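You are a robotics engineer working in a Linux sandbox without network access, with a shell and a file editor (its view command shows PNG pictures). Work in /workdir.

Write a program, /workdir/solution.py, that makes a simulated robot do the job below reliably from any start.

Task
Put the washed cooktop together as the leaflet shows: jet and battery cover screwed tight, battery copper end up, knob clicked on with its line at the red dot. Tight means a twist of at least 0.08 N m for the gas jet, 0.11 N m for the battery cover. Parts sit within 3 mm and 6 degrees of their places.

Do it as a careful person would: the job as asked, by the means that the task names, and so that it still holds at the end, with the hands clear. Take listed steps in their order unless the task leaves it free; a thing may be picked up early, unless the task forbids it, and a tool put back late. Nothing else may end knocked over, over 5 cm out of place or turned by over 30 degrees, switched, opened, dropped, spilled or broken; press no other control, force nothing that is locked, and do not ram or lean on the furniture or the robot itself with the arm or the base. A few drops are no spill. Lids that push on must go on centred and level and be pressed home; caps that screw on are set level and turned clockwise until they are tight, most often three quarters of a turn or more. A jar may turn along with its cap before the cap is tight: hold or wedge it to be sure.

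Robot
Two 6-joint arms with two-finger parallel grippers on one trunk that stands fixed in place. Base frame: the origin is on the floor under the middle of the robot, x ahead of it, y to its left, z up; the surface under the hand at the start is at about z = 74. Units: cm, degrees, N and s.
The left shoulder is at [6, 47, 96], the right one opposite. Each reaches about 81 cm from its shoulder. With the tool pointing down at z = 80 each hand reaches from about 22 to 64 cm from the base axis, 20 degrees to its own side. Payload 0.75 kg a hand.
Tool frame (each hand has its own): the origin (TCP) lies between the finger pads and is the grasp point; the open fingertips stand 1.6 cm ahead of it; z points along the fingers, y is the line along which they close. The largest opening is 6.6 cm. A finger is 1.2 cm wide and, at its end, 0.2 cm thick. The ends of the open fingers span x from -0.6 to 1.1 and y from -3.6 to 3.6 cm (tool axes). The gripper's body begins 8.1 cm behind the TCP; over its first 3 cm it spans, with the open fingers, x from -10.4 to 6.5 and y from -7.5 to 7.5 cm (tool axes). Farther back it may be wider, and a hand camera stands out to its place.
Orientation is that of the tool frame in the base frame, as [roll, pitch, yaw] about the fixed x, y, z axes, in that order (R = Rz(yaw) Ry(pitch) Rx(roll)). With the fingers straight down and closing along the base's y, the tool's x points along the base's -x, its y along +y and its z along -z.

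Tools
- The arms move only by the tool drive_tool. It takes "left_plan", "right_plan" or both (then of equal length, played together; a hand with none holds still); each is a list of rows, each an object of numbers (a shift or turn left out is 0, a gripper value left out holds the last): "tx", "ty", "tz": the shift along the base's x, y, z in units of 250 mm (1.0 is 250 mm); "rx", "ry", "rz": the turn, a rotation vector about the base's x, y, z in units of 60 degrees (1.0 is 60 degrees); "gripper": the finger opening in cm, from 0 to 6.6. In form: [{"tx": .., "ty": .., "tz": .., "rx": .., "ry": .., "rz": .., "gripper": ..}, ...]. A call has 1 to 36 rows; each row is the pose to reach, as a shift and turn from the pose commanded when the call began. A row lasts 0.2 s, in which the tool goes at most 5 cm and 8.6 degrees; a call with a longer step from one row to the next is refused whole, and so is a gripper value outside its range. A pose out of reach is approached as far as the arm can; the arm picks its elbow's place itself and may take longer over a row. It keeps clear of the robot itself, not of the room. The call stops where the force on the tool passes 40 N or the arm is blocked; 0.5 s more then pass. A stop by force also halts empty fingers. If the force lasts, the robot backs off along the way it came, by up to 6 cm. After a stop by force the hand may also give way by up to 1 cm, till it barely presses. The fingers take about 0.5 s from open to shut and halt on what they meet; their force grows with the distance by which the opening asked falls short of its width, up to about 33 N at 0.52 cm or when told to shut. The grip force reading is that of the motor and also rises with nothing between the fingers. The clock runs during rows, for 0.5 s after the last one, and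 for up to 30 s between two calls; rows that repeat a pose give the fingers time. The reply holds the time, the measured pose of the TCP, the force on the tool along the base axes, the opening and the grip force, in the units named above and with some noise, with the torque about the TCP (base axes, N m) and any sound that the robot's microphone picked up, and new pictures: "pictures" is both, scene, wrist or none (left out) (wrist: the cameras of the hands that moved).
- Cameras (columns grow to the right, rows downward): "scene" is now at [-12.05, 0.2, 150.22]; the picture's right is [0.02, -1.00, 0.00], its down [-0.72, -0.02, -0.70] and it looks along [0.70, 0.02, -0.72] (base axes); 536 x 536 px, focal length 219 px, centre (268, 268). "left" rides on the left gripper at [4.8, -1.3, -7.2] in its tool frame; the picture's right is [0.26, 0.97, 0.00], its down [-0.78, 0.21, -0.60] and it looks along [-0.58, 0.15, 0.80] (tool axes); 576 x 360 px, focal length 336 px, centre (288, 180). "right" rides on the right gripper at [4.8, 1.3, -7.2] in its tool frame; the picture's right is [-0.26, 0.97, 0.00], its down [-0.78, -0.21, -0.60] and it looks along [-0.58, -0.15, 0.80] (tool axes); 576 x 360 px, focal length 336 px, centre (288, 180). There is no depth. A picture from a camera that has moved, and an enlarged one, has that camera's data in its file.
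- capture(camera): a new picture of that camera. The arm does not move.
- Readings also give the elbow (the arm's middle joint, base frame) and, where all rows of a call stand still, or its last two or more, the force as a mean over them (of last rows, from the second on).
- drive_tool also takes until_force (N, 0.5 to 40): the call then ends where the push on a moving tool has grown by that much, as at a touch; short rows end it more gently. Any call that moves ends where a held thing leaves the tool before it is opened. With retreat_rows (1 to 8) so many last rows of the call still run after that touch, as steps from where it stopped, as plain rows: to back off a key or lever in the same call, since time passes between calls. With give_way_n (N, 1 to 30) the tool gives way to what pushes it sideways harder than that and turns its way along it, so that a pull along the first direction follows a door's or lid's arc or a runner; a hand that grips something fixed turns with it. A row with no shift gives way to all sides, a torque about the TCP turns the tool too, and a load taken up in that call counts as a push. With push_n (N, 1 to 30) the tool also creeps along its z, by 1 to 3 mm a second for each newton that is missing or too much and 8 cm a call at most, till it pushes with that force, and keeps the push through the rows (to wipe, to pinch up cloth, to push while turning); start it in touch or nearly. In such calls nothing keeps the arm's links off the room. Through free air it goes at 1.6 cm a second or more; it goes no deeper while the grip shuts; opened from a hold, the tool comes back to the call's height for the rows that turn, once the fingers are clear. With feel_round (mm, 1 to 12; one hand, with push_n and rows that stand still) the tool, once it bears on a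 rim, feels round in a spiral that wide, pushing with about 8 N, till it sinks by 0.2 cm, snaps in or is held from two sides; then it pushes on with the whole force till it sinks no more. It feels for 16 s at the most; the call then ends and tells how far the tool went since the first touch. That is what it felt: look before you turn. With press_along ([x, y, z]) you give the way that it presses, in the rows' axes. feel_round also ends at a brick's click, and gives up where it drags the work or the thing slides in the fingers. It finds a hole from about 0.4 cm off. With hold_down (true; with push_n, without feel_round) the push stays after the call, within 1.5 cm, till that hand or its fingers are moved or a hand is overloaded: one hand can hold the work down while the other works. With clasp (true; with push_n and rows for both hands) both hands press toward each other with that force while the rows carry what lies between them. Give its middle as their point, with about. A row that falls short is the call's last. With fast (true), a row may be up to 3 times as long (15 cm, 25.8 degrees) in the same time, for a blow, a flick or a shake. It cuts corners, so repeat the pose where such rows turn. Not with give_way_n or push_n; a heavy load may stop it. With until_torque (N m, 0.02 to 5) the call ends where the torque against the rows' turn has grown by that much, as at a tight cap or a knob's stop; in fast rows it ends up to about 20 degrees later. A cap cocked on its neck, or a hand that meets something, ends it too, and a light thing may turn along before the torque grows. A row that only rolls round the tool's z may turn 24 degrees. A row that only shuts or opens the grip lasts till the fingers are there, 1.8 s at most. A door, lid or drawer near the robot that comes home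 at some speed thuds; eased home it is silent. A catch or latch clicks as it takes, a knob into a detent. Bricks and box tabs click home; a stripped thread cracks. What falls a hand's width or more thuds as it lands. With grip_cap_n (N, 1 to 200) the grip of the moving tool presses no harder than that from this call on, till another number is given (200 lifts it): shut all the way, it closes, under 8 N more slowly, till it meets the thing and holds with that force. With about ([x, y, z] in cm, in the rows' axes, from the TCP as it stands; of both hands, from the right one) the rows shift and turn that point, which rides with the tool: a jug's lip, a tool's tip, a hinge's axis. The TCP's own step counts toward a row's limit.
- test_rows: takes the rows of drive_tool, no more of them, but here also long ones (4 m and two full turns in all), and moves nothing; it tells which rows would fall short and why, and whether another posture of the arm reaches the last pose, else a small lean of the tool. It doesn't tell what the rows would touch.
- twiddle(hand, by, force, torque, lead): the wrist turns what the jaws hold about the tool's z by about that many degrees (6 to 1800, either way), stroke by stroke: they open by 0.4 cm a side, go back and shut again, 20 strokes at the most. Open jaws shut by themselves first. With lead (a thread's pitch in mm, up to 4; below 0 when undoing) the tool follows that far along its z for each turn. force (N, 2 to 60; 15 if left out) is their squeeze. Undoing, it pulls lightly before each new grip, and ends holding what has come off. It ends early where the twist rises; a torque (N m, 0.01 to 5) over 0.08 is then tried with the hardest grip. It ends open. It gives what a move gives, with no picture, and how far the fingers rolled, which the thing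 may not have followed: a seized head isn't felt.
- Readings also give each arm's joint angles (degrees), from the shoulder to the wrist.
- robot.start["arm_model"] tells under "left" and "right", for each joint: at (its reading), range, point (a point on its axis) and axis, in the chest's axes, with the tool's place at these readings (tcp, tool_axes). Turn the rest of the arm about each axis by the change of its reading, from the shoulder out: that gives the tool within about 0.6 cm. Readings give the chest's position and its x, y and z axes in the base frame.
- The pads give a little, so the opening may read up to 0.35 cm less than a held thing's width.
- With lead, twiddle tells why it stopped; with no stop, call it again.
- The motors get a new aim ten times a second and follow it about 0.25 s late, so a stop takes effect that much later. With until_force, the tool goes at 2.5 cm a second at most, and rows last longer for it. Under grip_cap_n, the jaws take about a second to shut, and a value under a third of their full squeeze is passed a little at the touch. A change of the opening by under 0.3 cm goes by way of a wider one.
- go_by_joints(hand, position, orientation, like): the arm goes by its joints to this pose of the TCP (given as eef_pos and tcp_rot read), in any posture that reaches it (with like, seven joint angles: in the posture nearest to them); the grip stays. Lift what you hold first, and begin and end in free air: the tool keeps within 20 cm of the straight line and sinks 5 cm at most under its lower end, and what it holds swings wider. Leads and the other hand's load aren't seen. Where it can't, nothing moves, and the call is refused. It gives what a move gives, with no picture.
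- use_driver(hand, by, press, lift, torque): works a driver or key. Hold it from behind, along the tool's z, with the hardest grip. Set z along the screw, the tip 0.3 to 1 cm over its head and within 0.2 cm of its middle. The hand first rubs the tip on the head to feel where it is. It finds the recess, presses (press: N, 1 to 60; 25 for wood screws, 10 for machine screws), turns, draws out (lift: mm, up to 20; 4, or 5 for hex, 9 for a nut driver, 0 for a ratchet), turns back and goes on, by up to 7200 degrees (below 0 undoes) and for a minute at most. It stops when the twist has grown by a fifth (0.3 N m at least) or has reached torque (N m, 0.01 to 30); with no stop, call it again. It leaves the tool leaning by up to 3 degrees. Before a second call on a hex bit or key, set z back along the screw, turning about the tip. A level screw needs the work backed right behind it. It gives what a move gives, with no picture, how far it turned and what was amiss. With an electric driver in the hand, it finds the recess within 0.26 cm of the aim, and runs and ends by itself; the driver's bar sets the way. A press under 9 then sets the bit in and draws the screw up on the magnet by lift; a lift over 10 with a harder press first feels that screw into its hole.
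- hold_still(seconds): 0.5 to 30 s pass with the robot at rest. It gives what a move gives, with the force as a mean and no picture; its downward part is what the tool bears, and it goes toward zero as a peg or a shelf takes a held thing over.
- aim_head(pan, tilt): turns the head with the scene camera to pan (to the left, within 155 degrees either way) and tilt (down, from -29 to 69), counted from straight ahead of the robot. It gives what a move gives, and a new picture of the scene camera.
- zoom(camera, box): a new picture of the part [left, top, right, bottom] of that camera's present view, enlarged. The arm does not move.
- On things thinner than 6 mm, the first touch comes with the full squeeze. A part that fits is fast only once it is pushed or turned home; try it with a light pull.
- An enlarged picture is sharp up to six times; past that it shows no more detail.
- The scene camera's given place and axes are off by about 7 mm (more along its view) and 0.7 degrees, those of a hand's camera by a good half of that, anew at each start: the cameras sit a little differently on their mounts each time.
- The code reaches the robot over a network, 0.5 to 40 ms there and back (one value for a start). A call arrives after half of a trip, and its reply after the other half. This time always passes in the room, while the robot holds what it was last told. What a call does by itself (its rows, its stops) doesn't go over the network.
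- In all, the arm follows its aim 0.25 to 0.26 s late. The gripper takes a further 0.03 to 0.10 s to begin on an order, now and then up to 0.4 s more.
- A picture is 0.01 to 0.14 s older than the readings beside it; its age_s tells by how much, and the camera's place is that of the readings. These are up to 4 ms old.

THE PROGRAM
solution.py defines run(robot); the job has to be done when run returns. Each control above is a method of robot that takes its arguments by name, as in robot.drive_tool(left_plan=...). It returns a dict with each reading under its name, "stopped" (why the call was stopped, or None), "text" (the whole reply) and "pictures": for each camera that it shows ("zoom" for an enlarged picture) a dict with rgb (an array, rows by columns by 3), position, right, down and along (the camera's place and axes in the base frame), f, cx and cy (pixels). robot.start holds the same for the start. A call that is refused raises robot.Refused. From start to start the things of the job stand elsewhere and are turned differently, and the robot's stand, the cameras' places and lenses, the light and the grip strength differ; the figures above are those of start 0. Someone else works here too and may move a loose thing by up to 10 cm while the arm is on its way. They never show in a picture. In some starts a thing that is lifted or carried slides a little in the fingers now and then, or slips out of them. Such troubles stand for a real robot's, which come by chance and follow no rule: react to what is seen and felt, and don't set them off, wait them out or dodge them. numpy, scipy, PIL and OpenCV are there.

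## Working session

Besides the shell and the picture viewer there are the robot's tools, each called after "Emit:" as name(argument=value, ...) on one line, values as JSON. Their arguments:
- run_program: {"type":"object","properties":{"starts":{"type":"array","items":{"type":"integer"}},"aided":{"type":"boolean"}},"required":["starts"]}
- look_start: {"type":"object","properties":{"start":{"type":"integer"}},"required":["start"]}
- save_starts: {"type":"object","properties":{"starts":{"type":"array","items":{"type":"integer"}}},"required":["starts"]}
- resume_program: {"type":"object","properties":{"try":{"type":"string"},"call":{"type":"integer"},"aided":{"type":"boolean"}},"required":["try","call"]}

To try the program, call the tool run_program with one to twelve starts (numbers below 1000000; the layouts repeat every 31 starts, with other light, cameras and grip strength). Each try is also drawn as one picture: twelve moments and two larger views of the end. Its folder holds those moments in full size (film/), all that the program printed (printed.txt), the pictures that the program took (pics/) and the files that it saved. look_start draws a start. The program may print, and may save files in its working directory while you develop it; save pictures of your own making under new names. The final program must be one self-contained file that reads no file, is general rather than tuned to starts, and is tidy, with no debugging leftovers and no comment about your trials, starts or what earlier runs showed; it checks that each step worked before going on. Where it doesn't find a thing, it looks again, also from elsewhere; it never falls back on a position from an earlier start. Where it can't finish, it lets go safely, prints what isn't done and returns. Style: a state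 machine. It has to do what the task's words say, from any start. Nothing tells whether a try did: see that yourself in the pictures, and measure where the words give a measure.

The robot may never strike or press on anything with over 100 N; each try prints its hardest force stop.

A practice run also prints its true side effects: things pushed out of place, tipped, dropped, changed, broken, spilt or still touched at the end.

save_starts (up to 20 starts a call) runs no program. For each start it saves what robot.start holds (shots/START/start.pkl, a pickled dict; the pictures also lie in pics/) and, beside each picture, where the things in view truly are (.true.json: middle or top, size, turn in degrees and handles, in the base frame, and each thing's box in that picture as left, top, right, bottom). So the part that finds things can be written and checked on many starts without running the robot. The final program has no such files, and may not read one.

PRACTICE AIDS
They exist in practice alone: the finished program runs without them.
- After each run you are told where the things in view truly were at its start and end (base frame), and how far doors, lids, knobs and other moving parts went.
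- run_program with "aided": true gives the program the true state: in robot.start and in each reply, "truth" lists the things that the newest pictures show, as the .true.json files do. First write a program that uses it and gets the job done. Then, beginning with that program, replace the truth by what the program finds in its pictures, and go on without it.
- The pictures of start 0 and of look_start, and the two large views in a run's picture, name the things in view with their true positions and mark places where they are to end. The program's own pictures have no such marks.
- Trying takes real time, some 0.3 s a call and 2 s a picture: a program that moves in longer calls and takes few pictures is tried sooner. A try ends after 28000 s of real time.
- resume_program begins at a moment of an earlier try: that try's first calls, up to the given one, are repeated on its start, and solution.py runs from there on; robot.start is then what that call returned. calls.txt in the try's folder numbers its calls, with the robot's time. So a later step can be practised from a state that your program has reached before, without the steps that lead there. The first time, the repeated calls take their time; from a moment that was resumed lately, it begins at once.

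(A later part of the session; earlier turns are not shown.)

```bash
cd /workdir; cat src/h_plan.py
```

```text
# ---------------------------------------------------------------- room to move

class Space:
    """The things that an arm has to keep clear of."""

    def __init__(self, things):
        self.things = things
        self.centres = np.array([thing.centre for thing in things])
        self.radii = np.array([thing.shape.radius for thing in things])

    def gap(self, body, far):
        """How far a body is from the nearest thing, up to `far`."""
        apart = norm(self.centres - body.centre) - self.radii - body.shape.radius
        near = [thing for thing, gap in zip(self.things, apart) if gap < far]
        if not near:
            return far
        points = np.concatenate([thing.probes for thing in near])
        return min(gaps_to(near, body.probes, far).min(), gaps_to([body], points, far).min())

    def room(self, arm, q, opening, most=3.0):
        """The least gap round an arm, as a multiple of what each of its pieces needs."""
        bodies = arm.fingers(arm.tool_at(q), opening) + arm.body(q)
        for body, need in zip(bodies, (0.12, 0.4, 0.6, 0.8)):
            most = min(most, self.gap(body, most * need) / need)
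            if most < 1:
                break
        return most

    def passage(self, arm, postures, opening, load):
        """The least gap along a way, as a share of what is wanted so far from its ends."""
        fine = [postures[0]]
        for a, b in zip(postures, postures[1:]):
            fine += list(np.linspace(a, b, int(norm((b - a) * JOINT_SWEEP) / 2.5) + 2)[1:])
        gone = np.cumsum(norm(np.diff(fine, axis=0) * JOINT_SWEEP))
        least = 1.0
        for q, wanted in zip(fine[1:], np.minimum(0.3 * np.minimum(gone, gone[-1] - gone), 2.5)):
            if wanted > 0.3 and least > 0:
                T = arm.tool_at(q)
                bodies = arm.fingers(T, opening) + arm.body(q)[:2]
                bodies += [load.at(T @ load.pose)] if load else []
                least = min(least, *[self.gap(body, wanted) / wanted for body in bodies])
        return least

    def route(self, arm, goal, opening, load=None):
        """Postures that lead an arm to a goal, over or round the things."""
        start, best = arm.q, (0.35, None)
        lifts = [np.array([0, -up, bend, 0, 0, 0]) for up, bend in
                 ((0, 0), (6, 2), (12, 5), (20, 10), (8, -3), (30, 25))]
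        ways = [[start + a, goal + b] for a, b in product(lifts, lifts)]
        ways.sort(key=lambda way: norm(way[0] - start) + norm(way[1] - goal))
        ways += [[start + a, arm.parked, goal + b] for a, b in product(lifts[:4], lifts[:4])]
        for way in ways:
            way = [np.clip(q, JOINT_LOW, JOINT_HIGH) for q in way] + [goal]
            share = self.passage(arm, [start] + way, opening, load)
            if share > best[0]:
                best = (share, way)
            if share > 0.95:
                break
        if best[1] is None:
            raise Trouble(f"no free way for the {arm.side} arm")
        return best[1]


# ---------------------------------------------------------------- ways to hold a part

PAD_MIDDLE = 0.25       # along the tool's x
BACK_OFF = 3.5          # how far from a part the open hand starts to close in
ACROSS, ENDWISE = turn(2, 90), turn(0, 90)


@dataclass(eq=False)
class Pinch:
    """A place where a part can be gripped."""
    frame: np.ndarray       # on the part; the fingers close along its y
    width: float
    ahead: float            # how far ahead of the TCP that place is to lie
    cost: float = 0.0
    skew: int = 0           # how far askew the part may stand; the closing fingers turn it straight
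    fits: bool = True       # whether the part may be set in its place by it, and not just picked up


PINCHES = {
    JET: [Pinch(shift(z=1.25), 1.72, 0.95), Pinch(shift(z=0.6), 1.72, 1.15, 1.5)],
    GUARD: [Pinch(shift(y=6.93, z=1.1) @ turn(0, -14), 0.2, 1.0)],
    CUP: [Pinch(shift(z=2.75), 5.8, 0.6), Pinch(shift(z=0.8), 4.04, 0.9, 2, fits=False)],
    RING: [Pinch(shift(z=1.05), 5.8, 1.1)],
    CROWN: [Pinch(shift(z=2.6), 3.4, 1.15), Pinch(shift(z=1.8), 3.4, 0.8, 1),
            Pinch(shift(z=1.5) @ ENDWISE, 3.0, 0.8, 2, fits=False)],
    CAP: [Pinch(shift(z=1.2), 3.8, 1.05), Pinch(shift(z=0.95), 3.8, 1.15, 1.5)],
    SUPPORT: [Pinch(shift(0, 0, 5.0), 1.0, 0.4), Pinch(shift(0.2, 0, 7.3), 1.0, 0.3, 0.1),
              Pinch(shift(2.2, 0, 7.6), 1.0, 0.5, 0.5), Pinch(shift(4.2, 0, 7.9), 1.0, 0.8, 1.5),
              Pinch(shift(z=4.2) @ ACROSS, 1.56, 0.9, 0.3), Pinch(shift(z=3.1) @ ACROSS, 1.56, 0.8, 0.2),
              Pinch(shift(z=1.5), 1.0, 0.6, 0.5),
              *[Pinch(shift(z=z) @ ACROSS, 1.56, 1.35, 1.5, fits=False) for z in (5.0, 3.4, 1.6)],
              Pinch(shift(2.2, 0, 7.5) @ ENDWISE @ turn(2, 8), 1.77, 1.35, 2.5, fits=False)],
    BATTERY: [Pinch(shift(z=4.4), 1.4, 0.9), Pinch(shift(z=2.8), 1.4, 1.2, 1),
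              Pinch(shift(z=0.8), 1.4, 1.2, 1, fits=False),
              Pinch(shift(z=2.5) @ ENDWISE, 5.0, 1.15, 2, fits=False)],
    KNOB: [Pinch(shift(z=2.3), 1.15, 0.95, skew=15), Pinch(shift(z=2.35), 1.15, 1.1, 0.7, skew=60),
           *[Pinch(shift(x, 0, 2.35), 1.15, 1.1, 1.2, skew=30) for x in (-1, 1)],
           Pinch(shift(z=2.1) @ ACROSS, 3.9, 0.6, 0.8), Pinch(shift(z=0.4), 4.2, 1.1, 1.5),
           Pinch(shift(z=0.4) @ ACROSS, 4.2, 1.1, 1.5, fits=False)],
    COVER: [Pinch(shift(z=1.7), 2.96, 0.7), Pinch(shift(z=0.7), 2.96, 1.0, 1.5),
            Pinch(shift(z=1.3) @ ENDWISE, 2.6, 0.8, 2, fits=False)],
}


@dataclass(eq=False)
class Hold:
    shape: Shape
    pinch: Pinch
    tool: np.ndarray        # in the part's frame

    @property
    def opening(self):
        return min(self.pinch.width + 1.1 + self.pinch.skew / 24, WIDEST)

    def spins(self, picking=False):
        """The turns about the part's own axis that leave this the same hold."""
        if self.shape.round:
            return range(0, 360, 10)
        return steps(self.pinch.skew * picking, 15)


@lru_cache(maxsize=None)
def holds_on(shape):
    """The holds in which the hand touches a part at the pinch alone."""
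    part, holds = Space([Thing(shape, np.eye(4))]), []
    flips = [0] if shape.round and shape is not GUARD else [0, 180]
    for pinch, lean, flip in product(PINCHES[shape], range(-180, 180, 6), flips):
        if shape.round and lean and pinch.frame[2, 1] > 0.9:
            continue
        tool = pinch.frame @ leaning(0, lean) @ turn(2, flip) @ shift(-PAD_MIDDLE, 0, -pinch.ahead)
        bodies = finger_shape(pinch.width + 0.5), knuckle_shape(pinch.width), palm_shape(0)
        if all(part.gap(Thing(body, tool), 1) > need for body, need in zip(bodies, (0.1, 0.3, 0.5))):
            holds.append(Hold(shape, pinch, tool))
    return holds


@dataclass
class Berth:
    """How an arm meets a part that stands somewhere."""
    arm: Arm
    hold: Hold
    spin: float
    tool: np.ndarray
    cost: float
    away: np.ndarray = None     # the way by which the open hand comes and goes
    stroke: float = 0.0         # how far the arm can turn the part clockwise from here

    @property
    def gripping(self):
        width = self.hold.pinch.width
        return max(width - 0.55, 0.12) < self.arm.opening < width + 0.4


def strain(arm, T):
    """How awkward a tool pose is for an arm; infinite where it is out of reach."""
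    if T[2, 2] > 0.3:
        return np.inf
    q = arm.joints_for(T)
    spare = np.minimum(q - JOINT_LOW, JOINT_HIGH - q)
    if spare.min() < 0.4:
        return np.inf
    twisted = (q[3] / 150) ** 2 + (q[5] / 250) ** 2
    stretched = 0.8 * ramp(q[2], 90, 35) ** 2
    cramped = (ramp(spare, 22, 0) ** 2 + ramp(spare, 2.5, 0)).sum()
    tried = sum(0.7 * ramp(norm(T[:3, :3] - other[:3, :3]).sum(), 1.2, 0)
                for other in arm.shunned if norm(T[:3, 3] - other[:3, 3]) < 8)
    return cramped + stretched + twisted + tried + 0.6 * (1 + T[2, 2])


def berths(arm, hold, place, rise, picking=False):
    """The berths in reach for a hold on a part that also rises from its place, the easiest first."""
    found = []
    for spin in hold.spins(picking):
        T = place @ turn(2, spin) @ hold.tool
        cost = strain(arm, T)
        if cost < np.inf:
            cost = max(cost, strain(arm, shift(z=rise) @ T))
            cost += abs(spin) / 30 * (not hold.shape.round) + hold.pinch.cost / 2
            found.append(Berth(arm, hold, spin, T, cost))
    return sorted([berth for berth in found if berth.cost < np.inf], key=lambda berth: berth.cost)


def cleared(berth, space, rise):
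    """The berth with its way out and the cost of its tightness, or None if it lacks room."""
    arm, opening, T = berth.arm, berth.hold.opening, berth.tool
    there = space.room(arm, arm.joints_for(T), opening)
    if there < 1:
        return None
    there = min(there, space.room(arm, arm.joints_for(shift(z=rise) @ T), opening))
    room, best = 0.7, None
    for away in (-T[:3, 2], unit(UP - T[:3, 2]), UP):
        way = [arm.joints_for(pose(at=away * out) @ T) for out in (1.0, 2.2, BACK_OFF)]
        if allowed(way[-1]) and there > room + 0.3:
            along = min(there, *[space.room(arm, q, opening) for q in way])
            if along > room + 0.3:
                room, best = along, away
    return None if best is None else replace(berth, cost=berth.cost + 0.5 * (3 - room), away=best)


def best_berth(candidates, space, rise):
    best = None
    for berth in candidates:
        if best and berth.cost >= best.cost:
            break
        berth = cleared(berth, space, rise)
        if berth and (not best or berth.cost < best.cost):
            best = berth
    return best


def screwing_berth(candidates, space, rise):
    """The berth from which a part is best turned clockwise, in long strokes."""
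    free, strokes = {}, []
    for berth in candidates:
        q = berth.arm.joints_for(berth.tool)
        if berth.cost < 2.8 and space.room(berth.arm, q, berth.hold.opening, 1.5) >= 1.5:
            free[berth.spin] = (berth, q)
    for spin, (berth, last) in free.items():
        cost = berth.cost
        for stroke in range(10, 130, 10):
            further, q = free.get((spin - stroke) % 360, (None, last))
            if further is None or np.abs(q - last).max() > 40:
                break
            cost, last = max(cost, further.cost), q
            strokes.append(replace(berth, cost=cost + 80 / stroke, stroke=stroke))
    strokes = sorted([berth for berth in strokes if berth.stroke >= 30], key=lambda berth: berth.cost)
    return best_berth(strokes[:12], space, rise)


# ---------------------------------------------------------------- plans

MEETING_POINT = np.array([40.0, 0.0, 100.0])
HAND_OVER, PUT_DOWN = 1.5, 3.0      # what a change of hold costs


@dataclass
class Meeting:
    """Two hands on one part in the air."""
    giving: Berth
    taking: Berth
    cost: float


def hand_bodies(berth, T, outs):
    opening = berth.hold.opening
    shapes = finger_shape(opening), knuckle_shape(opening), berth.arm.palm
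    return [Thing(shape, T @ shift(z=-out)) for out in outs for shape in shapes]


def meeting(giver, taker, spin, space):
    """Where the arms of two berths can have their holds on one part, or None."""
    a, b = giver.hold.tool, turn(2, spin) @ taker.hold.tool
    giving = Space(hand_bodies(giver, a, [0]))
    needs = (0.35, 1.0, 1.5) * 2
    if any(giving.gap(body, 1.5) < need for body, need in zip(hand_bodies(taker, b, (0, 1.5)), needs)):
        return None
    facing = Rotation.align_vectors([[0, taker.arm.outward, 0]], [a[:3, 2] - b[:3, 2]])[0].as_matrix()
    middle = pose(at=-(a[:3, 3] + b[:3, 3]) / 2)
    places = [pose(at=MEETING_POINT) @ turn(1, angle) @ pose(facing) @ middle for angle in range(0, 360, 15)]
    costs = [strain(giver.arm, place @ a) + strain(taker.arm, place @ b) for place in places]
    if min(costs) == np.inf:
        return None
    place = places[np.argmin(costs)]
    pair = [replace(berth, tool=place @ T, away=-(place @ T)[:3, 2]) for berth, T in ((giver, a), (taker, b))]
    postures = [berth.arm.joints_for(berth.tool) for berth in pair]
    for berth, q, other in zip(pair, postures, (1, 0)):
        around = Space(space.things + pair[other].arm.body(postures[other])[1:])
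        if around.room(berth.arm, q, berth.hold.opening) < 2.9:
            return None
    return Meeting(*pair, min(costs) / 2)


def varied(found):
    """The cheapest berths, thinned so that no two have nearly the same hold."""
    kept = []
    for berth in sorted(filter(None, found), key=lambda berth: berth.cost):
        if not any(other.arm is berth.arm and other.hold.pinch is berth.hold.pinch
                   and norm(difference(other.hold.tool, berth.hold.tool)[3:]) < 15 for other in kept):
            kept.append(berth)
    return kept[:40]


class Planner:
    """Finds the holds that take a part from where it is to the place of a step."""

    def __init__(self, rig, scene, step):
        self.rig, self.scene, self.step = rig, scene, step
        self.space = Space([thing for thing in scene.things
                            if thing not in scene.loose or thing.shape is not step.shape])
        self.picking = lru_cache(maxsize=None)(self.picking)

    def placing(self, arm, hold):
        step = self.step
        if not hold.pinch.fits:
            return None
        rise = step.hover - step.let_go
        candidates = berths(arm, hold, self.scene.place_of(step) @ shift(z=step.let_go), rise)
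        return (screwing_berth if step.fastening == "screw" else best_berth)(candidates, self.space, rise)

    def picking(self, arm, hold, part):
        rise, space = self.scene.rise_for(part), Space([part, *self.scene.without(part)])
        return best_berth(berths(arm, hold, part.pose, rise, picking=True), space, rise)

    @cached_property
    def endings(self):
        """All the ways to set the part in its place, the cheapest first."""
        found = [self.placing(arm, hold) for arm in self.rig.arms for hold in holds_on(self.step.shape)]
        if not any(found):
            raise Trouble(f"the place of the {self.step.name} is out of reach")
        return sorted(filter(None, found), key=lambda berth: berth.cost)

    def direct(self, part):
        """The cost and the berth of the best pick whose hold serves at the part's place too."""
        best = (np.inf, None)
        for ending in self.endings:
            pick = ending.cost < best[0] and self.picking(ending.arm, ending.hold, part)
            if pick and ending.cost + pick.cost < best[0]:
                best = (ending.cost + pick.cost, pick)
        return best

    def passing(self, givers, takers=None):
        """The best meeting in which the other arm takes the part, by default in an ending's hold."""
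        pairs, best = [], None
        for giver, taker in product(givers, takers or varied(self.endings)):
            for spin in taker.hold.spins()[::3] if giver.arm is not taker.arm else []:
                a, b = giver.hold.tool, turn(2, spin) @ taker.hold.tool
                alike, close = a[:3, 2] @ b[:3, 2], ramp(norm(a[:3, 3] - b[:3, 3]), 4, 0)
                if alike < 0.6 - 0.6 * close:
                    pairs.append((giver.cost + taker.cost + alike / 2 + close, giver, taker, spin))
        for cost, giver, taker, spin in sorted(pairs, key=lambda pair: pair[0])[:600]:
            if best and cost + HAND_OVER > best.cost - 0.4:
                break
            met = meeting(giver, taker, spin, self.space)
            if met and (not best or cost + HAND_OVER + met.cost < best.cost):
                best = replace(met, cost=cost + HAND_OVER + met.cost)
        return best

    def relaying(self, giver):
        """The first of two meetings that bring the part back to the giver's arm in a better hold."""
        other = self.rig.other(giver.arm)
        takers = [Berth(other, hold, 0, None, hold.pinch.cost) for hold in holds_on(self.step.shape)[::7]]
        for _ in range(12):
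            met = self.passing([giver], takers)
            if not met or self.passing([met.taking]):
                return met
            takers = [taker for taker in takers if taker.hold is not met.taking.hold]

    def putting_down(self, arm, hold, useful=True, taken=None):
        """A free place for a held part, and the berth there; if `useful`, one with a direct pick."""
        shape, best, space = hold.shape, (np.inf, None, None), Space(self.scene.without(taken))
        firm = [rest for rest in shape.rests if (60 if shape is SUPPORT else -1) < tilt(rest) < 100]
        for spot, rest in product(self.scene.free_spots(shape, arm.outward), firm if useful else shape.rests):
            for part in resting(shape, rest, spot)[::2]:
                berth = best_berth(berths(arm, hold, part.pose, 2.5), space, 2.5)
                if berth and berth.cost < best[0]:
                    cost = berth.cost + (self.direct(part)[0] if useful else 0)
                    best = (cost, part, berth) if cost < best[0] else best
            if best[1]:
                break
        return best

    def fetching(self, part):
        """The cost and the berth of the best pick, with a change of hold on the way if need be."""
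        best = self.direct(part)
        if best[0] > self.endings[0].cost + HAND_OVER + 1.5:
            picks = varied(self.picking(arm, hold, part)
                           for arm in self.rig.arms for hold in holds_on(part.shape))
            met = self.passing(picks)
            if met and met.cost < best[0]:
                best = (met.cost, self.picking(met.giving.arm, met.giving.hold, part))
            for pick in picks[:6]:
                if best[0] > pick.cost + PUT_DOWN + 2:
                    cost = pick.cost + PUT_DOWN + self.putting_down(pick.arm, pick.hold, taken=part)[0]
                    best = (cost, pick) if cost < best[0] else best
            if picks and not best[1]:
                best = (picks[0].cost + 5 * PUT_DOWN, picks[0])
        return best
```

```bash
cd /workdir; sed -n 1,300p src/i_job.py
```

```text
# ---------------------------------------------------------------- looking from a hand

def vantage(arm, thing, others, views, distances):
    """A posture from which an arm sees a thing well, and from another side than some views do."""
    points, ranked = thing.probes[::len(thing.probes) // 40 + 1], []
    rays = [unit(thing.centre - view.eye) for view in views]
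    for way in product((-60, -30, 0, 30, 60), (-25, -10, 5, 20, 35, 50), (0, -60, 60), distances):
        T = viewpoint(arm, thing.centre, *way, thing.shape.radius)
        cost = strain(arm, T)
        if cost < np.inf:
            q, eye = arm.joints_for(T), (T @ arm.mount)[:3, 3]
            apart = min([norm(np.cross(ray, unit(thing.centre - eye))) for ray in rays], default=0)
            trip = norm((q - arm.q) * JOINT_SWEEP)
            steep = max(unit(eye - thing.centre)[2] - 0.5, 0) if views else 0
            ranked.append((0.2 * cost + way[3] / 90 + trip / 300 + steep - min(apart, 0.8), q, eye))
    fixed, moving, best = Space([thing, *others]), Space(arm.rig.other(arm).whole()), (np.inf, None)
    for cost, q, eye in sorted(ranked, key=lambda entry: entry[0]):
        if cost < best[0]:
            cost += 1.5 * hidden(eye, points, others + moving.things).mean()
        if cost < best[0]:
            bodies = arm.fingers(arm.tool_at(q), WIDEST) + arm.body(q)[:2]
            if all(fixed.gap(body, 3) > 2.5 and moving.gap(body, 6) > 5.5 for body in bodies):
                best = (cost, q)
    return best[1]


def in_hand(views, part, tool, others):
    """A held part as the views show it, where it may have slid or swung between the fingers."""
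    pinch = tool @ shift(PAD_MIDDLE, 0, 0.8)
    spread = (0.4, 0.15, 0.4, 4, 8, 3)
    found, score = confirm(views, part, others, (0.6, 0.2, 0.6), spread, pinch)
    if score < CLEAR:
        swung = [part.at(pinch @ turn(1, angle) @ inverse(pinch) @ part.pose) for angle in steps(48, 6)]
        second = snap(views, swung, others, (1.5, 0.25, 1.5), spread, pinch, 0.25)
        return second if second[1] > score + 0.04 else (found, score)
    return found, score


def misplacement(part, place):
    """How far a part is from a place: sideways, upwards, and by what angle."""
    place = uprighted(part.pose, place) if part.shape.round else place
    error = difference(part.pose, place)
    return norm(error[:2]), error[2], norm(error[3:])


# ---------------------------------------------------------------- the job

PATIENCE = 9        # how many troubles one step may have
# Middles and radii, from the cooktop: the whole table, the left and the right tray, the back right,
# the cooktop itself, and the rest of the left side, where a dropped part may roll to.
HEAD_VIEWS = [(5, 0, 70), (-4, 34, 28), (-7, -35, 24), (14, -34, 24), (0, 0, 26), (20, 36, 24), (-4, 58, 24)]


class Screwing:
    """How far a part has been screwed on, and what the hand has felt in doing so."""

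    def __init__(self, step):
        self.step, self.turns = step, 0.0
        self.stops = 0                          # strokes that the twist has stopped since it ran free
        self.running, self.bearing = [], []     # torques read before and after the thread's end

    @property
    def early(self):
        """Whether so much thread is left that a stop is likely to come from the arm's friction."""
        return self.turns < 0.85 * self.step.turns

    @property
    def limit(self):
        """The torque at which the next stroke is to stop; it sinks while the fingers slip sooner."""
        margin = max(1.85 - 0.2 * len(self.bearing), 1.25)
        return margin * self.step.twist + 0.03 * self.stops * self.early

    def note(self, angle, torque, stopped):
        self.turns += angle / 360
        if stopped:
            self.stops += 1
        elif self.early:
            self.stops = 0
            self.running.append(torque)
        elif self.turns > self.step.turns:
            self.bearing.append(torque)

    @property
    def tight(self):
        """Whether the twist stops the hand again and again, or is high while the fingers slip."""
        if self.stops >= (4 if self.early else 2):
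            return True
        if len(self.bearing) < 4 or not self.running:
            return False
        return np.mean(self.bearing[-4:]) - np.median(self.running) > 1.25 * self.step.twist

    @property
    def over(self):
        return self.tight or self.turns > self.step.turns + 3


class State(Enum):
    CALIBRATE = auto()
    SURVEY = auto()
    CHOOSE = auto()
    PICK = auto()
    CARRY = auto()
    HAND_OVER = auto()
    PUT_DOWN = auto()
    ALIGN = auto()
    INSERT = auto()
    CLICK = auto()
    START_THREAD = auto()
    TIGHTEN = auto()
    CHECK = auto()
    RECOVER = auto()
    FINISH = auto()


class Job:
    """The state machine. Each state is the method of its name, and returns the next state."""

    def __init__(self, robot):
        self.rig = Rig(robot)
        picture = robot.start["pictures"]["scene"]
        self.head, self.head_steel = given_place(picture), None
        self.head_lens = {key: picture[key] for key in ("f", "cx", "cy")}
        self.scene, self.planner, self.meeting = None, None, None
        self.todo = list(STEPS)
        self.part = None        # the part of the present step, where it stands
        self.berth = None       # the arm, hold and pose of the grasp in progress
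        self.load = None        # the held part, in the tool's frame
        self.seated = False     # whether the part is on its seat, so that it is not to be lifted
        self.clicked = False
        self.screwing = None
        self.troubles = 0

    def run(self):
        state = State.CALIBRATE
        while state:
            try:
                state = getattr(self, state.name.lower())()
            except Trouble as trouble:
                print(f"{state.name.lower()}: {trouble}")
                self.troubles += 1
                state = State.RECOVER if self.troubles < PATIENCE + 4 else None
        if self.todo:
            print("Not done:", ", ".join(step.name for step in self.todo))

    @property
    def step(self):
        return self.todo[0]

    @property
    def arm(self):
        return self.berth.arm

    @property
    def free_arm(self):
        return self.rig.other(self.arm)

    @property
    def held(self):
        return self.load.at(self.arm.tool @ self.load.pose)

    def goal(self, height):
        """The pose that the held part is to have at a height over its place."""
        place = self.scene.place_of(self.step) @ shift(z=height)
        return uprighted(self.held.pose, place) if self.step.shape.round else place

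    # ------------------------------------------------------------ moving

    def go(self, arm, q, opening=None):
        carrying = self.load and arm is self.arm
        things = self.scene.things + self.rig.other(arm).whole()
        if not carrying and (self.load or self.seated):
            things.append(self.held if self.load else self.part)
        width = max(arm.opening, opening or 0)
        arm.travel(Space(things).route(arm, q, width, self.load if carrying else None), opening)

    def park(self, *arms):
        for arm in arms:
            if not arm.is_parked:
                self.go(arm, arm.parked)

    def approach(self, berth):
        """Brings the open hand to where it begins to close in."""
        arm, back = berth.arm, pose(at=berth.away * BACK_OFF) @ berth.tool
        self.go(arm, arm.joints_for(back), berth.hold.opening)
        arm.settle(back, within=0.2)

    def close_in(self, berth):
        """Takes the open hand the rest of the way and shuts it; if that fails, it backs off."""
        arm = berth.arm
        try:
            arm.settle(pose(at=berth.away * (BACK_OFF - 0.3)) @ berth.tool, within=0.2)
            if arm.advance(berth.tool, away=berth.away) > 0.3:
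                raise Trouble(f"the fingers meet something on their way to the {self.step.name}")
            arm.settle(berth.tool, within=0.12)
            self.grasp(berth)
        except Trouble:
            self.back_off(berth)
            raise

    def grasp(self, berth):
        berth.arm.grip(0)
        if not berth.gripping:
            raise Trouble(f"the fingers did not get the {self.step.name}")

    def back_off(self, berth):
        arm = berth.arm
        arm.follow([arm.q])
        arm.grip(berth.hold.opening)
        arm.slide(pose(at=berth.away * (BACK_OFF + 0.5)) @ arm.tool)

    def release(self):
        """Opens the hand and backs away; the part stays where it is."""
        self.part, self.load = self.held, None
        self.back_off(self.berth)

    def stroke(self):
        """Turns the held part clockwise, opens and comes back. The first stroke also presses."""
        arm, first = self.arm, self.screwing.turns == 0
        if first:
            arm.advance(self.goal(-0.5), self.load.pose)
        else:
            arm.relax()
        start, axis = arm.tool, self.held.pose[:3, 3]
        stopped = arm.swing(axis, -self.berth.stroke, pushing=first, until_torque=self.screwing.limit)
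        angle = difference(start, arm.tool)[5]
        self.screwing.note(angle, arm.reading("ft_torque")[2], stopped and "torque" in stopped)
        arm.follow([arm.q])
        arm.grip(self.berth.hold.opening)
        arm.swing(axis, angle)
        if stopped and "torque" not in stopped:
            raise Trouble(f"the {arm.side} arm was stopped: {stopped}")

    def on_thread(self, berth):
        """A screwing berth at the part that is on its thread, wherever the cooktop now stands."""
        place = self.scene.place_of(self.step) @ shift(z=self.step.let_go / 2)
        return replace(berth, tool=place @ turn(2, berth.spin) @ berth.hold.tool)

    # ------------------------------------------------------------ looking

    def head_view(self, target, radius):
        return self.rig.look("scene", self.head_lens, lambda: self.head, self.head_steel, target, radius)

    def follow_cooktop(self, *others):
        if self.scene.find_cooktop(self.head_view(self.scene.cooktop.centre, 26), others):
            self.planner = Planner(self.rig, self.scene, self.step)

    def watch(self, arm, thing, views, radius):
        """Adds a view of a thing by a free hand, which goes to where it sees well, if it can."""
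        q = vantage(arm, thing, self.scene.without(thing), views, (19, 25, 31) if radius else (32, 38))
        if q is not None:
            self.go(arm, q, WIDEST)
            views.append(arm.look(thing.centre, radius))

    def arm_near(self, point):
        """The arm on the side of a point; the other one makes way."""
        arm = self.rig.left if point[1] > 0 else self.rig.right
        self.park(self.rig.other(arm))
        return arm

    def wide_looks(self, arm, place, count, head_view):
        """Views of all that is round a place, from other sides than the head's."""
        views = [head_view]
        for _ in range(count):
            self.watch(arm, Thing(GUARD, pose(at=place + 2 * UP)), views, None)
        return views[1:]

    def inspect(self, guess):
        """A loose part that the scene does not list, as a hand sees it from near, and how well."""
        arm, views = self.arm_near(guess.centre), []
        self.scene.loose.append(guess)
        for _ in range(2):
            self.watch(arm, guess, views, guess.shape.radius + 3)
        self.scene.loose.remove(guess)
        return self.scene.look_closer(views or [self.head_view(guess.centre, 12)], guess)

    def track_down(self, views, count):
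        """Looks for missing parts, in any position, at the strongest patches in the head's views."""
        scene = self.scene
        for shape in self.missing():
            for place in scene.likely_places(views, shape)[:count]:
                looks = self.wide_looks(self.arm_near(place), place, 2, views[0])
                part, score = scene.hunt(views + looks, shape, scene.things, place + UP)
                if score > FAINT - 0.1:
                    part, score = self.inspect(part)
                if score > LIKELY and scene.has_room_for(part):
                    scene.loose.append(part)
                    break

    def second_looks(self, part, count):
        """Views of a part by both hands, set right by the cooktop; the free one moves `count` times."""
        radius, views, tools, arm = part.shape.radius + 3, [self.arm.look()], [], self.free_arm
        for _ in range(count or int(arm.is_parked)):
            self.watch(arm, part, views, radius)
            tools += [self.arm.tool] * (len(views) - 1 - len(tools))
        if tools:
            views[0] = self.arm.look()
        else:
            views.append(arm.look(part.centre, radius))
```

```bash
cd /workdir; sed -n 301,600p src/i_job.py
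```

```text
        for view in views:
            register(view, self.scene.cooktop, self.scene.fitted + [part], part.centre)
        for view, tool in zip(views[1:], tools if self.load else []):
            view.carry(self.arm.tool @ inverse(tool))
        return views

    def measure_load(self, views):
        """Learns from some views how the part sits in the hand."""
        part, score = in_hand(views, self.held, self.arm.tool, self.scene.things)
        if score < FAINT or not self.berth.gripping:
            raise Trouble(f"the {self.step.name} is not to be seen in the hand")
        place = uprighted(self.held.pose, part.pose) if part.shape.round else part.pose
        self.load = part.at(inverse(self.arm.tool) @ place)
        self.berth = replace(self.berth, hold=replace(self.berth.hold, tool=inverse(self.load.pose)))

    def measure_seat(self, looks):
        """How far the part that was let go is from its place: sideways, upwards and by what angle."""
        left, place = self.part, self.scene.place_of(self.step)
        place = uprighted(left.pose, place) if left.shape.round else place
        part, score = snap(self.second_looks(left, looks), [left, left.at(place)], self.scene.things,
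                           (0.3, 0.3, 0.6), (0.3, 0.3, 0.4, 4, 4, 4), step=0.15)
        if score < FAINT:
            return np.inf, np.inf, np.inf
        self.part = part
        return misplacement(part, place)

    def missing(self):
        shapes = [step.shape for step in self.todo]
        for part in self.scene.loose:
            if part.shape in shapes:
                shapes.remove(part.shape)
        return shapes

    # ------------------------------------------------------------ states

    def calibrate(self):
        """Finds the cooktop, and learns each arm's errors by looking at it from many postures."""
        for arm in self.rig.arms:
            arm.travel([arm.parked])
        view = self.head_view(np.array([48, -2, 81]), 26)
        fit = find_on_level(view, COOKTOP, shift(50, 0, TABLE_TOP + PLATE_HEIGHT), (16, 14), steps(9, 3))
        self.scene, sightings = Scene(fit.pose), []
        raised = np.array([0, -7, 0, 0, 0, 0])
        for arm in self.rig.arms:
            colours = []
            for way in CALIBRATION_VIEWS:
                q = arm.joints_for(viewpoint(arm, apply(self.scene.cooktop.pose, [-6, 0, 0]), *way))
                if not allowed(q):
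                    continue
                arm.travel([arm.q + raised, q + raised, q])
                seen = arm.look()
                found = line_up(seen, self.scene.cooktop, 10 if len(colours) < 3 else 5, (3, 3, 3, 5, 5, 5))
                if found.agreement > 0.6:
                    weights = np.linalg.cholesky(found.information + 1e-6 * np.eye(6)).T
                    sightings.append(Sighting(arm, arm.q, inverse(seen.place) @ found.pose, weights))
                    colours.append(plate_colour(seen, found.pose))
                    self.scene = Scene(calibrate(self.rig.arms, sightings, fit.pose)[0])
            arm.travel([arm.q + raised, arm.parked])
            if len(colours) < 4:
                raise Trouble(f"the {arm.side} hand does not find the cooktop")
            arm.steel = np.median(colours, 0)
        found = line_up(view, self.scene.cooktop, 2.5, np.ones(6))
        self.head = self.scene.cooktop.pose @ inverse(found.pose) @ self.head
        self.head_steel = plate_colour(view, found.pose)
        return State.SURVEY

    def survey(self):
        """Finds all loose parts: with the head, then with the hands, then in any position."""
        scene = self.scene
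        self.park(*self.rig.arms)
        wide, *views = [self.head_view(apply(scene.cooktop.pose, (x, y, -6)), radius)
                        for x, y, radius in HEAD_VIEWS]
        known, scene.loose = scene.loose, []
        scene.find_cooktop(views[3])
        scene.find_furniture(wide, *views[:2])
        scene.find_expected(views, known + scene.racked)
        scene.find_parts(views[:4], self.missing())
        if scene.backdrop:
            self.track_down(views, 2)
        for (x, y), arm in product(((-6, 24), (-6, 42), (12, 42), (12, 24)), self.rig.arms[::-1]):
            if self.missing():
                place = apply(scene.cooktop.pose, (x, y * arm.outward, -PLATE_HEIGHT))
                scene.find_parts(self.wide_looks(arm, place, 1, wide), self.missing())
        self.track_down(views, 4)
        if not scene.backdrop and not self.missing():
            scene.backdrop = [(view.lightened(), scene.things) for view in views]
        return State.CHOOSE

    def choose(self):
        """Takes the part for the next step that is easiest to fetch, and looks at it closely."""
        if not self.todo:
            return State.FINISH
        scene = self.scene
        parts = [part for part in scene.loose if part.shape is self.step.shape]
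        if not parts:
            raise Trouble(f"the {self.step.name} is not to be seen")
        self.planner = Planner(self.rig, scene, self.step)
        part = min(parts, key=lambda part: self.planner.fetching(part)[0]) if parts[1:] else parts[0]
        scene.loose.remove(part)
        self.part, score = self.inspect(part)
        if score < LIKELY:
            scene.mistaken = scene.mistaken[-2:] + [part]
            raise Trouble(f"the {self.step.name} is not where it was")
        scene.loose.append(self.part)
        berth = self.planner.fetching(self.part)[1]
        if not berth:
            raise Trouble(f"there is no way to take hold of the {self.step.name}")
        self.berth = berth
        return State.PICK

    def pick(self):
        """Looks whether the part is still there, takes it and lifts it."""
        part, arm = self.part, self.arm
        self.park(self.free_arm)
        self.approach(self.berth)
        seen, score = confirm([arm.look()], part, self.scene.without(part), (0.6, 0.6, 0), JUST_SEEN)
        if score < FAINT:
            raise Trouble(f"the {self.step.name} is not where it was")
        place = uprighted(part.pose, seen.pose) if part.shape.round else seen.pose
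        self.close_in(replace(self.berth, tool=place @ inverse(part.pose) @ self.berth.tool))
        self.scene.loose.remove(part)
        self.load = Thing(part.shape, inverse(self.berth.hold.tool))
        arm.slide(shift(z=self.scene.rise_for(part) + 0.5) @ arm.tool, 0.5)
        return State.CARRY

    def carry(self):
        """Takes the held part to over its place, or to a change of hold."""
        self.follow_cooktop(self.held)
        placing = self.planner.placing(self.arm, self.berth.hold)
        if not placing or placing.cost > self.planner.endings[0].cost + HAND_OVER + 1.5:
            giver = replace(self.berth, cost=0)
            self.meeting = self.planner.passing([giver])
            if not placing and not self.meeting:
                self.meeting = self.planner.relaying(giver)
            if self.meeting and (not placing or self.meeting.cost < placing.cost):
                return State.HAND_OVER
        if not placing:
            return State.PUT_DOWN
        self.berth = placing
        self.park(self.free_arm)
        over = shift(z=self.step.hover - self.step.let_go) @ placing.tool
        self.go(self.arm, self.arm.joints_for(shift(z=1.8) @ over))
        self.arm.settle(shift(z=0.6) @ over, within=0.3)
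        return State.ALIGN

    def hand_over(self):
        """Passes the held part to the other hand."""
        giving, taking = self.meeting.giving, self.meeting.taking
        self.park(taking.arm)
        self.go(giving.arm, giving.arm.joints_for(giving.tool))
        giving.arm.settle(giving.tool, within=0.3)
        self.measure_load(self.second_looks(self.held, 2))
        planned = taking.tool @ inverse(taking.hold.tool)
        for move in (self.approach, self.close_in):
            part = self.held
            place = uprighted(planned, part.pose) if part.shape.round else part.pose
            move(replace(taking, tool=place @ taking.hold.tool))
        giving.arm.grip(giving.hold.opening)
        self.berth, self.load = taking, Thing(part.shape, inverse(taking.hold.tool))
        giving.arm.slide(giving.arm.tool @ shift(z=-6))
        return State.CARRY

    def put_down(self):
        """Sets the held part down in a free place, to take it anew or to leave it there."""
        self.troubles += 1
        _, part, berth = self.planner.putting_down(self.arm, self.berth.hold)
        if not part:
            _, part, berth = self.planner.putting_down(self.arm, self.berth.hold, useful=False)
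        if not part:
            raise Trouble(f"there is no place to put the {self.step.name} down")
        self.berth, arm = berth, self.arm
        self.park(self.free_arm)
        self.go(arm, arm.joints_for(shift(z=3) @ berth.tool))
        if self.troubles < PATIENCE:
            self.measure_load([arm.look()])
        place = uprighted(self.held.pose, part.pose) if part.shape.round else part.pose
        arm.settle(shift(z=1.5) @ place, self.load.pose, 0.2)
        arm.advance(shift(z=-0.1) @ place, self.load.pose)
        self.release()
        self.scene.loose.append(self.part)
        return State.CHOOSE if self.troubles < PATIENCE else State.FINISH

    def align(self):
        """Measures where the held part is over its place, and sets it straight."""
        for looks in (2, 0, 0):
            self.measure_load(self.second_looks(self.held, looks))
            aside, _, angle = misplacement(self.held, self.goal(0))
            q = self.arm.joints_for(self.goal(self.step.let_go) @ self.berth.hold.tool)
            if not allowed(q) or self.planner.space.room(self.arm, q, self.berth.hold.opening) < 0.4:
                raise Trouble(f"the {self.step.name} has shifted in the hand")
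            self.arm.settle(self.goal(self.step.hover), self.load.pose, 0.08)
            if aside < 0.4 and angle < 3:
                break
        return State.INSERT

    def insert(self):
        """Lowers the held part on to its seat."""
        step, arm = self.step, self.arm
        self.rig.sounds.clear()
        mouth = step.entry - step.let_go
        if arm.advance(self.goal(step.let_go), self.load.pose, UP, mouth, step.slack) > step.slack:
            raise Trouble(f"the {step.name} does not go in")
        self.seated, self.clicked, self.screwing = True, False, Screwing(step)
        return {None: State.CHECK, "click": State.CLICK, "screw": State.START_THREAD}[step.fastening]

    def click(self):
        """Presses the part down till it is heard to snap on."""
        for _ in range(6):
            if "snap" not in self.rig.sounds:
                self.arm.nudge(np.r_[-0.25 * UP, 0, 0, 0], self.load.pose, pushing=True)
        self.clicked = "snap" in self.rig.sounds
        return State.CHECK

    def start_thread(self):
        """Presses the part lightly on its thread and gives it a first turn."""
        self.park(self.free_arm)
        self.stroke()
        return State.CHECK

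    def tighten(self):
        """Turns the part clockwise, stroke by stroke, till it is felt to be tight."""
        berth = self.berth = self.on_thread(self.planner.endings[0])
        self.park(self.free_arm)
        self.approach(berth)
        self.close_in(berth)
        self.load = Thing(self.step.shape, inverse(berth.hold.tool))
        self.stroke()
        while not self.screwing.over:
            self.follow_cooktop(self.held)
            self.arm.settle(self.on_thread(berth).tool, within=0.15)
            self.grasp(berth)
            self.stroke()
        if not self.screwing.tight:
            print(f"The {self.step.name} could not be felt to be tight.")
        return State.CHECK

    def check(self):
        """Lets go, and measures whether the part sits in its place."""
        scene, step = self.scene, self.step
        if self.load:
            self.release()
        self.follow_cooktop(self.part)
        screw = step.fastening == "screw"
        started = screw and not self.screwing.over
        highest = step.let_go + 0.2 if started else 0.12 if screw else 0.2
        for looks in (0, 2):
            aside, above, angle = self.measure_seat(looks)
            sits = aside < 0.25 and above < highest and angle < 5
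            if sits:
                break
        if sits and started:
            return State.TIGHTEN
        if sits and (self.clicked or step.fastening != "click"):
            scene.fitted.append(self.part)
            self.todo.pop(0)
            self.seated, self.troubles, scene.mistaken = False, 0, []
            for arm in self.rig.arms:
                arm.shunned.clear()
            return State.CHOOSE
        if screw and aside < 0.45 and above < step.let_go + 0.2:
            self.screwing, self.troubles = Screwing(step), self.troubles + 3
            return State.TIGHTEN if self.troubles < PATIENCE else State.FINISH
        self.seated = False
        scene.loose.append(self.part)
        raise Trouble(f"the {step.name} does not sit right")

    def recover(self):
        """Goes on after a trouble, by where the part of the present step is."""
        giving_up = self.troubles >= PATIENCE
        for arm in self.rig.arms:
            arm.shunned.append(arm.tool)
        if self.seated and not giving_up:
            return State.CHECK
        if self.load and self.seated:
            self.release()
        if self.load and self.berth.gripping:
            self.arm.slide(shift(z=self.step.hover - self.step.let_go) @ self.arm.tool, 0.4)
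            return State.PUT_DOWN if giving_up or self.troubles == 5 else State.CARRY
        self.load = None
        if giving_up:
            return State.FINISH
        return State.CALIBRATE if self.head_steel is None else State.SURVEY

    def finish(self):
        """Takes both hands clear."""
        self.park(*self.rig.arms)


def run(robot):
    Job(robot).run()
```

```bash
cd /workdir; ls runs | tail -30; ls runs/* | tail -30; grep -l Traceback runs/*/printed.txt runs/*/*/printed.txt 2>/dev/null | tail -20; cat dev/tr.sh; cat exp/trace.py; cat exp/drops2.py; cat exp/drops.py
```

```text
026_start7
026_start9
027_start0
027_start11
027_start12
027_start16
027_start21
027_start3
027_start5
027_start7
028_start114
028_start115
028_start116
028_start117
028_start118
028_start119
028_start120
028_start121
028_start122
028_start123
028_start124
028_start125
029_start0
029_start11
029_start14
029_start2
029_start4
029_start6
029_start8
029_start9
o111_hand_over_support.jpg
o111_hand_over_support.pkl
o112_align_support.jpg
o112_align_support.pkl
o113_align_support.jpg
o113_align_support.pkl
o114_align_support.jpg
o114_align_support.pkl
o115_put_down_support.jpg
o115_put_down_support.pkl
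o116_closer_support.jpg
o116_closer_support.pkl
o117_pick_support.jpg
o117_pick_support.pkl
o118_align_support.jpg
o118_align_support.pkl
o119_align_support.jpg
o119_align_support.pkl
o120_align_support.jpg
o120_align_support.pkl
o121_align_support.jpg
o121_align_support.pkl
o122_check_support.jpg
o122_check_support.pkl
o123_check_support.jpg
o123_check_support.pkl
pics
printed.txt
solution.py
trace.txt
#!/bin/bash
# tr.sh run start pattern before after
grep -v "  reg \|     search" /workdir/runs/$1_start$2/trace.txt | grep -B${4:-8} -A${5:-0} "$3" | cut -c1-${W:-170}


import time as _time, pickle as _pickle, traceback as _tb, os as _os
np.set_printoptions(precision=2,suppress=True,linewidth=220)
_J={}; _F=open('trace.txt','w') if __name__!='__dev__' else None
_NM={id(v):k.lower() for k,v in list(globals().items()) if isinstance(v,Shape)}
def LOG(*a):
    j=_J.get('j'); print('%6.1f'%(j.rig.reply['time'] if j else 0),*[round(float(x),2) if isinstance(x,float) else x for x in a],file=_F,flush=True)
def _draw(view,things,others=()):
    im=(255*(np.clip(view.rgb,0,255)/255.)**.7).astype(np.uint8)
    for i,t in enumerate(things):
        P,_=outline(view,t,[o for o in list(things)+list(others) if o is not t],120)
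        for p in view.project(P): im[max(int(p[1])-1,0):int(p[1])+1,int(p[0])]=((0,255,0),(255,0,255),(0,255,255))[min(i,2)]
    return im
def SAVE(tag,views,things,others=()):
    _J['n']=_J.get('n',0)+1; name='o%03d_%s.jpg'%(_J['n'],tag)
    ims=[_draw(v,things,others) for v in views]; ims=[cv2.resize(i,(i.shape[1]*360//i.shape[0],360)) for i in ims]
    if ims: cv2.imwrite(name,np.hstack(ims)[...,::-1],[cv2.IMWRITE_JPEG_QUALITY,88])
    return name
_snap=snap; _confirm=confirm
def confirm(views,g,others,*a,**k):
    _J['in']=1; r=_confirm(views,g,others,*a,**k); _J['in']=0; _seen(views,[g],others,r); return r
def snap(views,guesses,others,*a,**k):
    r=_snap(views,guesses,others,*a,**k)
    if not _J.get('in') and _J['state']!='choose': _seen(views,guesses,others,r)
    return r
def _seen(views,guesses,others,r):
    j=_J['j']
    if _J.get('state') not in('survey',):
        t=r[0]; nm=SAVE(_J['state']+'_'+_NM[id(t.shape)],views,[t,j.scene.cooktop],others); g=guesses[0]
        LOG('  snap',nm,'score',r[1],'moved',difference(uprighted(g.pose,t.pose) if t.shape.round else t.pose,g.pose),'at',t.centre,'tilt',tilt(t.pose))
        if _J.get('dump'): _pickle.dump(dict(views=[dict(rgb=v.rgb.astype(np.uint8),f=v.f,cx=v.middle[0],cy=v.middle[1],place=v.place,steel=v.steel,hands=v.hands) for v in views],guesses=[g.pose for g in guesses],shape=_NM[id(t.shape)],found=t.pose,W=j.scene.cooktop.pose,things=[(_NM[id(o.shape)],o.pose) for o in others if id(o.shape) in _NM],hands=[(a.side,a.tool,a.opening,a.q) for a in j.rig.arms]),open(nm[:-4]+'.pkl','wb'))
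_register=register
_look=Rig.look
def _looked(self,*a):
    v=_look(self,*a); v.hands=[(a.side,a.tool,a.opening,[t.pose for t in a.body()]) for a in self.arms]; return v
Rig.look=_looked
_sw=Arm.swing
def _swing(s,point,angle,**k):
    T=s.tool; r=_sw(s,point,angle,**k)
    if angle<0: LOG('  swing',difference(s.tool,T)[5],'off',apply(s.tool@inverse(T),point)-point,'tq',np.array(s.reading('ft_torque')),'F',np.array(s.reading('force')),*_J.get('truth',lambda:[])())
    return r
Arm.swing=_swing
_fc=Scene.find_cooktop
def _find_cooktop(s,view,*a):
    old=s.cooktop.pose; r=_fc(s,view,*a)
    if s.cooktop.pose is not old: LOG('  COOKTOP moved',difference(s.cooktop.pose,old),SAVE('cooktop',[view],[s.cooktop],s.fitted))
    return r
Scene.find_cooktop=_find_cooktop
def register(view,*a):
    p=view.place; r=_register(view,*a); D=view.place@inverse(p); LOG('  reg',r,apply(D,a[2])-a[2]); return r
def _wrap(cls,name,after):
    f=getattr(cls,name)
    def g(self,*a,**k):
        t=self.rig.reply['time']; r=f(self,*a,**k); after(self,r,self.rig.reply['time']-t,*a,**k); return r
    setattr(cls,name,g)
def _settled(s,r,dt,goal,tip=np.eye(4),within=.08):
    if within<.12: LOG('  settle',s.side,difference(s.tool@tip,goal),'dt',dt)
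_wrap(Arm,'settle',_settled)
_wrap(Arm,'advance',lambda s,r,dt,*a,**k:LOG('  advance left',r,'dt',dt))
_wrap(Arm,'grip',lambda s,r,dt,o,*a,**k:LOG('  grip',s.side,o,'->',s.reading('grip_width'),s.reading('finger_force'),s.rig.reply.get('sound') or ''))
def _nudged(s,r,dt,w,tip,pushing=False,stride=None):
    if pushing: j=_J['j']; LOG('   push',w,'h',(s.tool@tip)[2,3]-j.scene.place_of(j.step)[2,3],'F',np.array(s.reading('force')).round().astype(int),'lag',(s.aim-s.q)[1:3])
_wrap(Arm,'nudge',_nudged); _wrap(Arm,'circle',lambda s,r,dt,tip,rad:LOG('   circle',rad,'h',(s.tool@tip)[2,3]-_J['j'].scene.place_of(_J['j'].step)[2,3]))
def _called(self,control,**k):
    r=_call(self,control,**k)
    if r.get('stopped'): LOG('  STOP',r['stopped'])
    for l in r['text'].split('\n'):
        if 'sound' in l.lower() or 'heard' in l.lower(): LOG('  SOUND',l)
    return r
_call=Rig.call; Rig.call=_called
_fp=Scene.find_parts
def _find_parts(self,views,wanted,*a):
    t=_time.process_time(); n=len(self.loose); _fp(self,views,wanted,*a)
    if wanted: LOG('  sought',[_NM[id(s)] for s in wanted],a,'got',[_NM[id(p.shape)] for p in self.loose[n:]],'cpu',_time.process_time()-t)
Scene.find_parts=_find_parts
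_se=Scene.search
def _search(self,view,shape,*a):
    r=_se(self,view,shape,*a)
    if r[1]>.3: LOG('     search',_NM[id(shape)],r[1],r[0].centre)
    return r
Scene.search=_search
_hu=Scene.hunt
def _hunt(self,views,shape,others,place):
    st=_J['state']; _J['state']='survey'; t=_time.process_time(); r=_hu(self,views,shape,others,place); _J['state']=st
    LOG('     hunt',_NM[id(shape)],place,len(views),'->',r[1],r[0].centre,tilt(r[0].pose),'cpu',_time.process_time()-t); return r
Scene.hunt=_hunt
_lc=Scene.look_closer
def _look_closer(self,views,part):
    st=_J['state']; _J['state']='survey'; r=_lc(self,views,part); _J['state']='closer'; _seen(views,[part],self.without(part),r); _J['state']=st; return r
Scene.look_closer=_look_closer
_mis=misplacement
def misplacement(part,place):
    r=_mis(part,place); LOG('  misplacement',np.array(r)); return r
def _state(name):
    f=getattr(Job,name)
    def g(self):
        _J['j']=self; _J['state']=name; t=_time.process_time()
        b=self.berth; LOG(name.upper(),self.todo[0].name if self.todo else '',*(['q2=%d %s str%d pinch%d lean%d az%d cost%.1f'%(b.arm.joints_for(b.tool)[2],b.arm.side,b.stroke,PINCHES[b.hold.shape].index(b.hold.pinch),180-tilt(b.tool),heading(b.tool[:,2]),b.cost)] if b and name in('pick','align','start_thread') else []))
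        try: r=f(self)
        except Trouble as e: LOG('TROUBLE',e); raise
        if name=='survey': LOG('  found',[(_NM[id(p.shape)],p.centre.round(1).tolist(),int(tilt(p.pose))) for p in self.scene.loose],'missing',[_NM[id(s)] for s in self.missing()],'furn',[(_NM[id(p.shape)],p.pose[:2,3].round(1).tolist()) for p in self.scene.trays+self.scene.furniture[2:]])
        if name=='calibrate': LOG('  W',to_twist(self.scene.cooktop.pose))
        if _time.process_time()-t>8: LOG('  cpu',_time.process_time()-t)
        return r
    setattr(Job,name,g)
def trace_states():
    for s in State: _state(s.name.lower())


# deliberate drops over the cooktop, while carrying
_J['dump']=1
_run0=run
def run(robot):
    _J['rng']=np.random.default_rng(int(abs(robot.start['left_eef_pos'][0])*1000)); _J['drops']={}; _run0(robot)
_go=Job.go
def go(self,arm,q,opening=None):
    g=_J['rng']
    if self.load and arm is self.arm and _J['state']=='carry' and self.step.name not in _J['drops']:
        _J['drops'][self.step.name]=1
        if g.uniform()<__P__:
            way=[arm.q]+Space(self.scene.things+self.rig.other(arm).whole()).route(arm,q,arm.opening,self.load)
            fine=[x for a,b in zip(way,way[1:]) for x in np.linspace(a,b,int(norm((b-a)*JOINT_SWEEP))+2)[1:]]
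            over=[k for k,x in enumerate(fine) if self.scene.floor(self.load.at(arm.tool_at(x)@self.load.pose).centre)>78]
            k=over[0]+int(g.uniform(0,1.15)*(len(fine)-over[0])); k=min(k,len(fine)-1)
            arm.travel(fine[:k+1][::-1][::4][::-1])
            LOG('DROP',self.step.name,'at',apply(inverse(self.scene.cooktop.pose),self.held.centre)); arm.grip(min(self.berth.hold.opening+.5,6.6)); arm.grip(0)
            raise Trouble('test drop')
    return _go(self,arm,q,opening)
Job.go=go
_finish=Job.finish
def finish(self):
    _finish(self)
    if self.todo:
        LOG('GAVE UP',self.step.name); print('gave up',self.step.name); self.todo.pop(0); self.troubles=0; self.seated=False; self.scene.mistaken=[]
        if self.todo: return State.SURVEY
Job.finish=finish
_survey=Job.survey
def survey(self):
    self.park(*self.rig.arms); v=self.head_view(apply(self.scene.cooktop.pose,(0,0,-3)),45)
    t=self.rig.reply.get('truth') or []; t=t if isinstance(t,list) else t.get('things',[])
    W=inverse(self.scene.cooktop.pose)
    known=self.scene.loose+self.scene.fitted
    if _J['drops']: LOG('  TRUTH',SAVE('survey',[self.head_view(self.scene.cooktop.centre,22)],[]),[(x['name'][:14],np.round(apply(W,x['centre']),1).tolist(),int(x.get('tilt',0))) for x in t if 'centre' in x and 'tray' not in x['name'] and 'cooktop' not in x['name'] and min(norm(p.centre-x['centre']) for p in known)>.5])
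    return _survey(self)
Job.survey=survey
trace_states()

import glob as _glob
_J['dump']=1
_SUB={'A':slice(6,11),'B':slice(11,14),'C':slice(0,6)}
_PLAN=dict(__PLAN__)
_run0=run
def run(robot):
    n=None
    for f in _glob.glob('/workdir/shots/*/start.pkl'):
        s=_pickle.load(open(f,'rb'))
        if norm(np.array(s['left_eef_pos'])-robot.start['left_eef_pos'])+norm(np.array(s['right_eef_pos'])-robot.start['right_eef_pos'])<.1: n=int(f.split('/')[-2])
    sub=_PLAN.get(n,'B'); _J['sub']=STEPS[_SUB[sub]]; STEPS[:]=_J['sub']+[x for x in STEPS if x not in _J['sub']]; _J['rng']=np.random.default_rng(n or 0); _J['drops']={}; _J['most']=2 if sub=='B' else 1
    print('subset',n,sub); _run0(robot)
_pick=Job.pick
def pick(self):
    r=_pick(self); k=_J['drops'].get(self.step.name,0)
    if k<_J['most']:
        _J['drops'][self.step.name]=k+1; g=_J['rng']; arm=self.arm
        to=unit((self.scene.cooktop.centre-arm.tool[:3,3])*(1,1,0))
        d=np.r_[g.uniform(-1.5,1.5,2),g.uniform(0,5)]+to*g.uniform(0,6)
        try:
            if arm.reaches(pose(at=d)@arm.tool): self.go(arm,arm.joints_for(pose(at=d)@arm.tool))
        except Trouble: pass
        LOG('DROP',self.step.name,d); arm.grip(min(self.berth.hold.opening+.5,6.6)); arm.grip(0)
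        raise Trouble('test drop')
    return r
Job.pick=pick
_finish=Job.finish
def finish(self):
    _finish(self)
    if self.todo:
        LOG('GAVE UP',self.step.name); print('gave up',self.step.name); self.todo.pop(0); self.troubles=0; self.seated=False; self.scene.mistaken=[]
        if self.todo and self.step in _J['sub']: return State.SURVEY
Job.finish=finish
_survey=Job.survey
def survey(self):
    r=_survey(self); t=self.rig.reply.get('truth') or []; t=t if isinstance(t,list) else t.get('things',[])
    LOG('  TRUTH',[(x['name'][:14],np.round(x['centre'],1).tolist(),int(x.get('tilt',0))) for x in t if 'centre' in x and x.get('tilt',0)>3]); return r
Job.survey=survey
_choose=Job.choose
def choose(self):
    if self.todo and self.step not in _J['sub']: self.todo=[]
    return _choose(self)
Job.choose=choose
trace_states()
```

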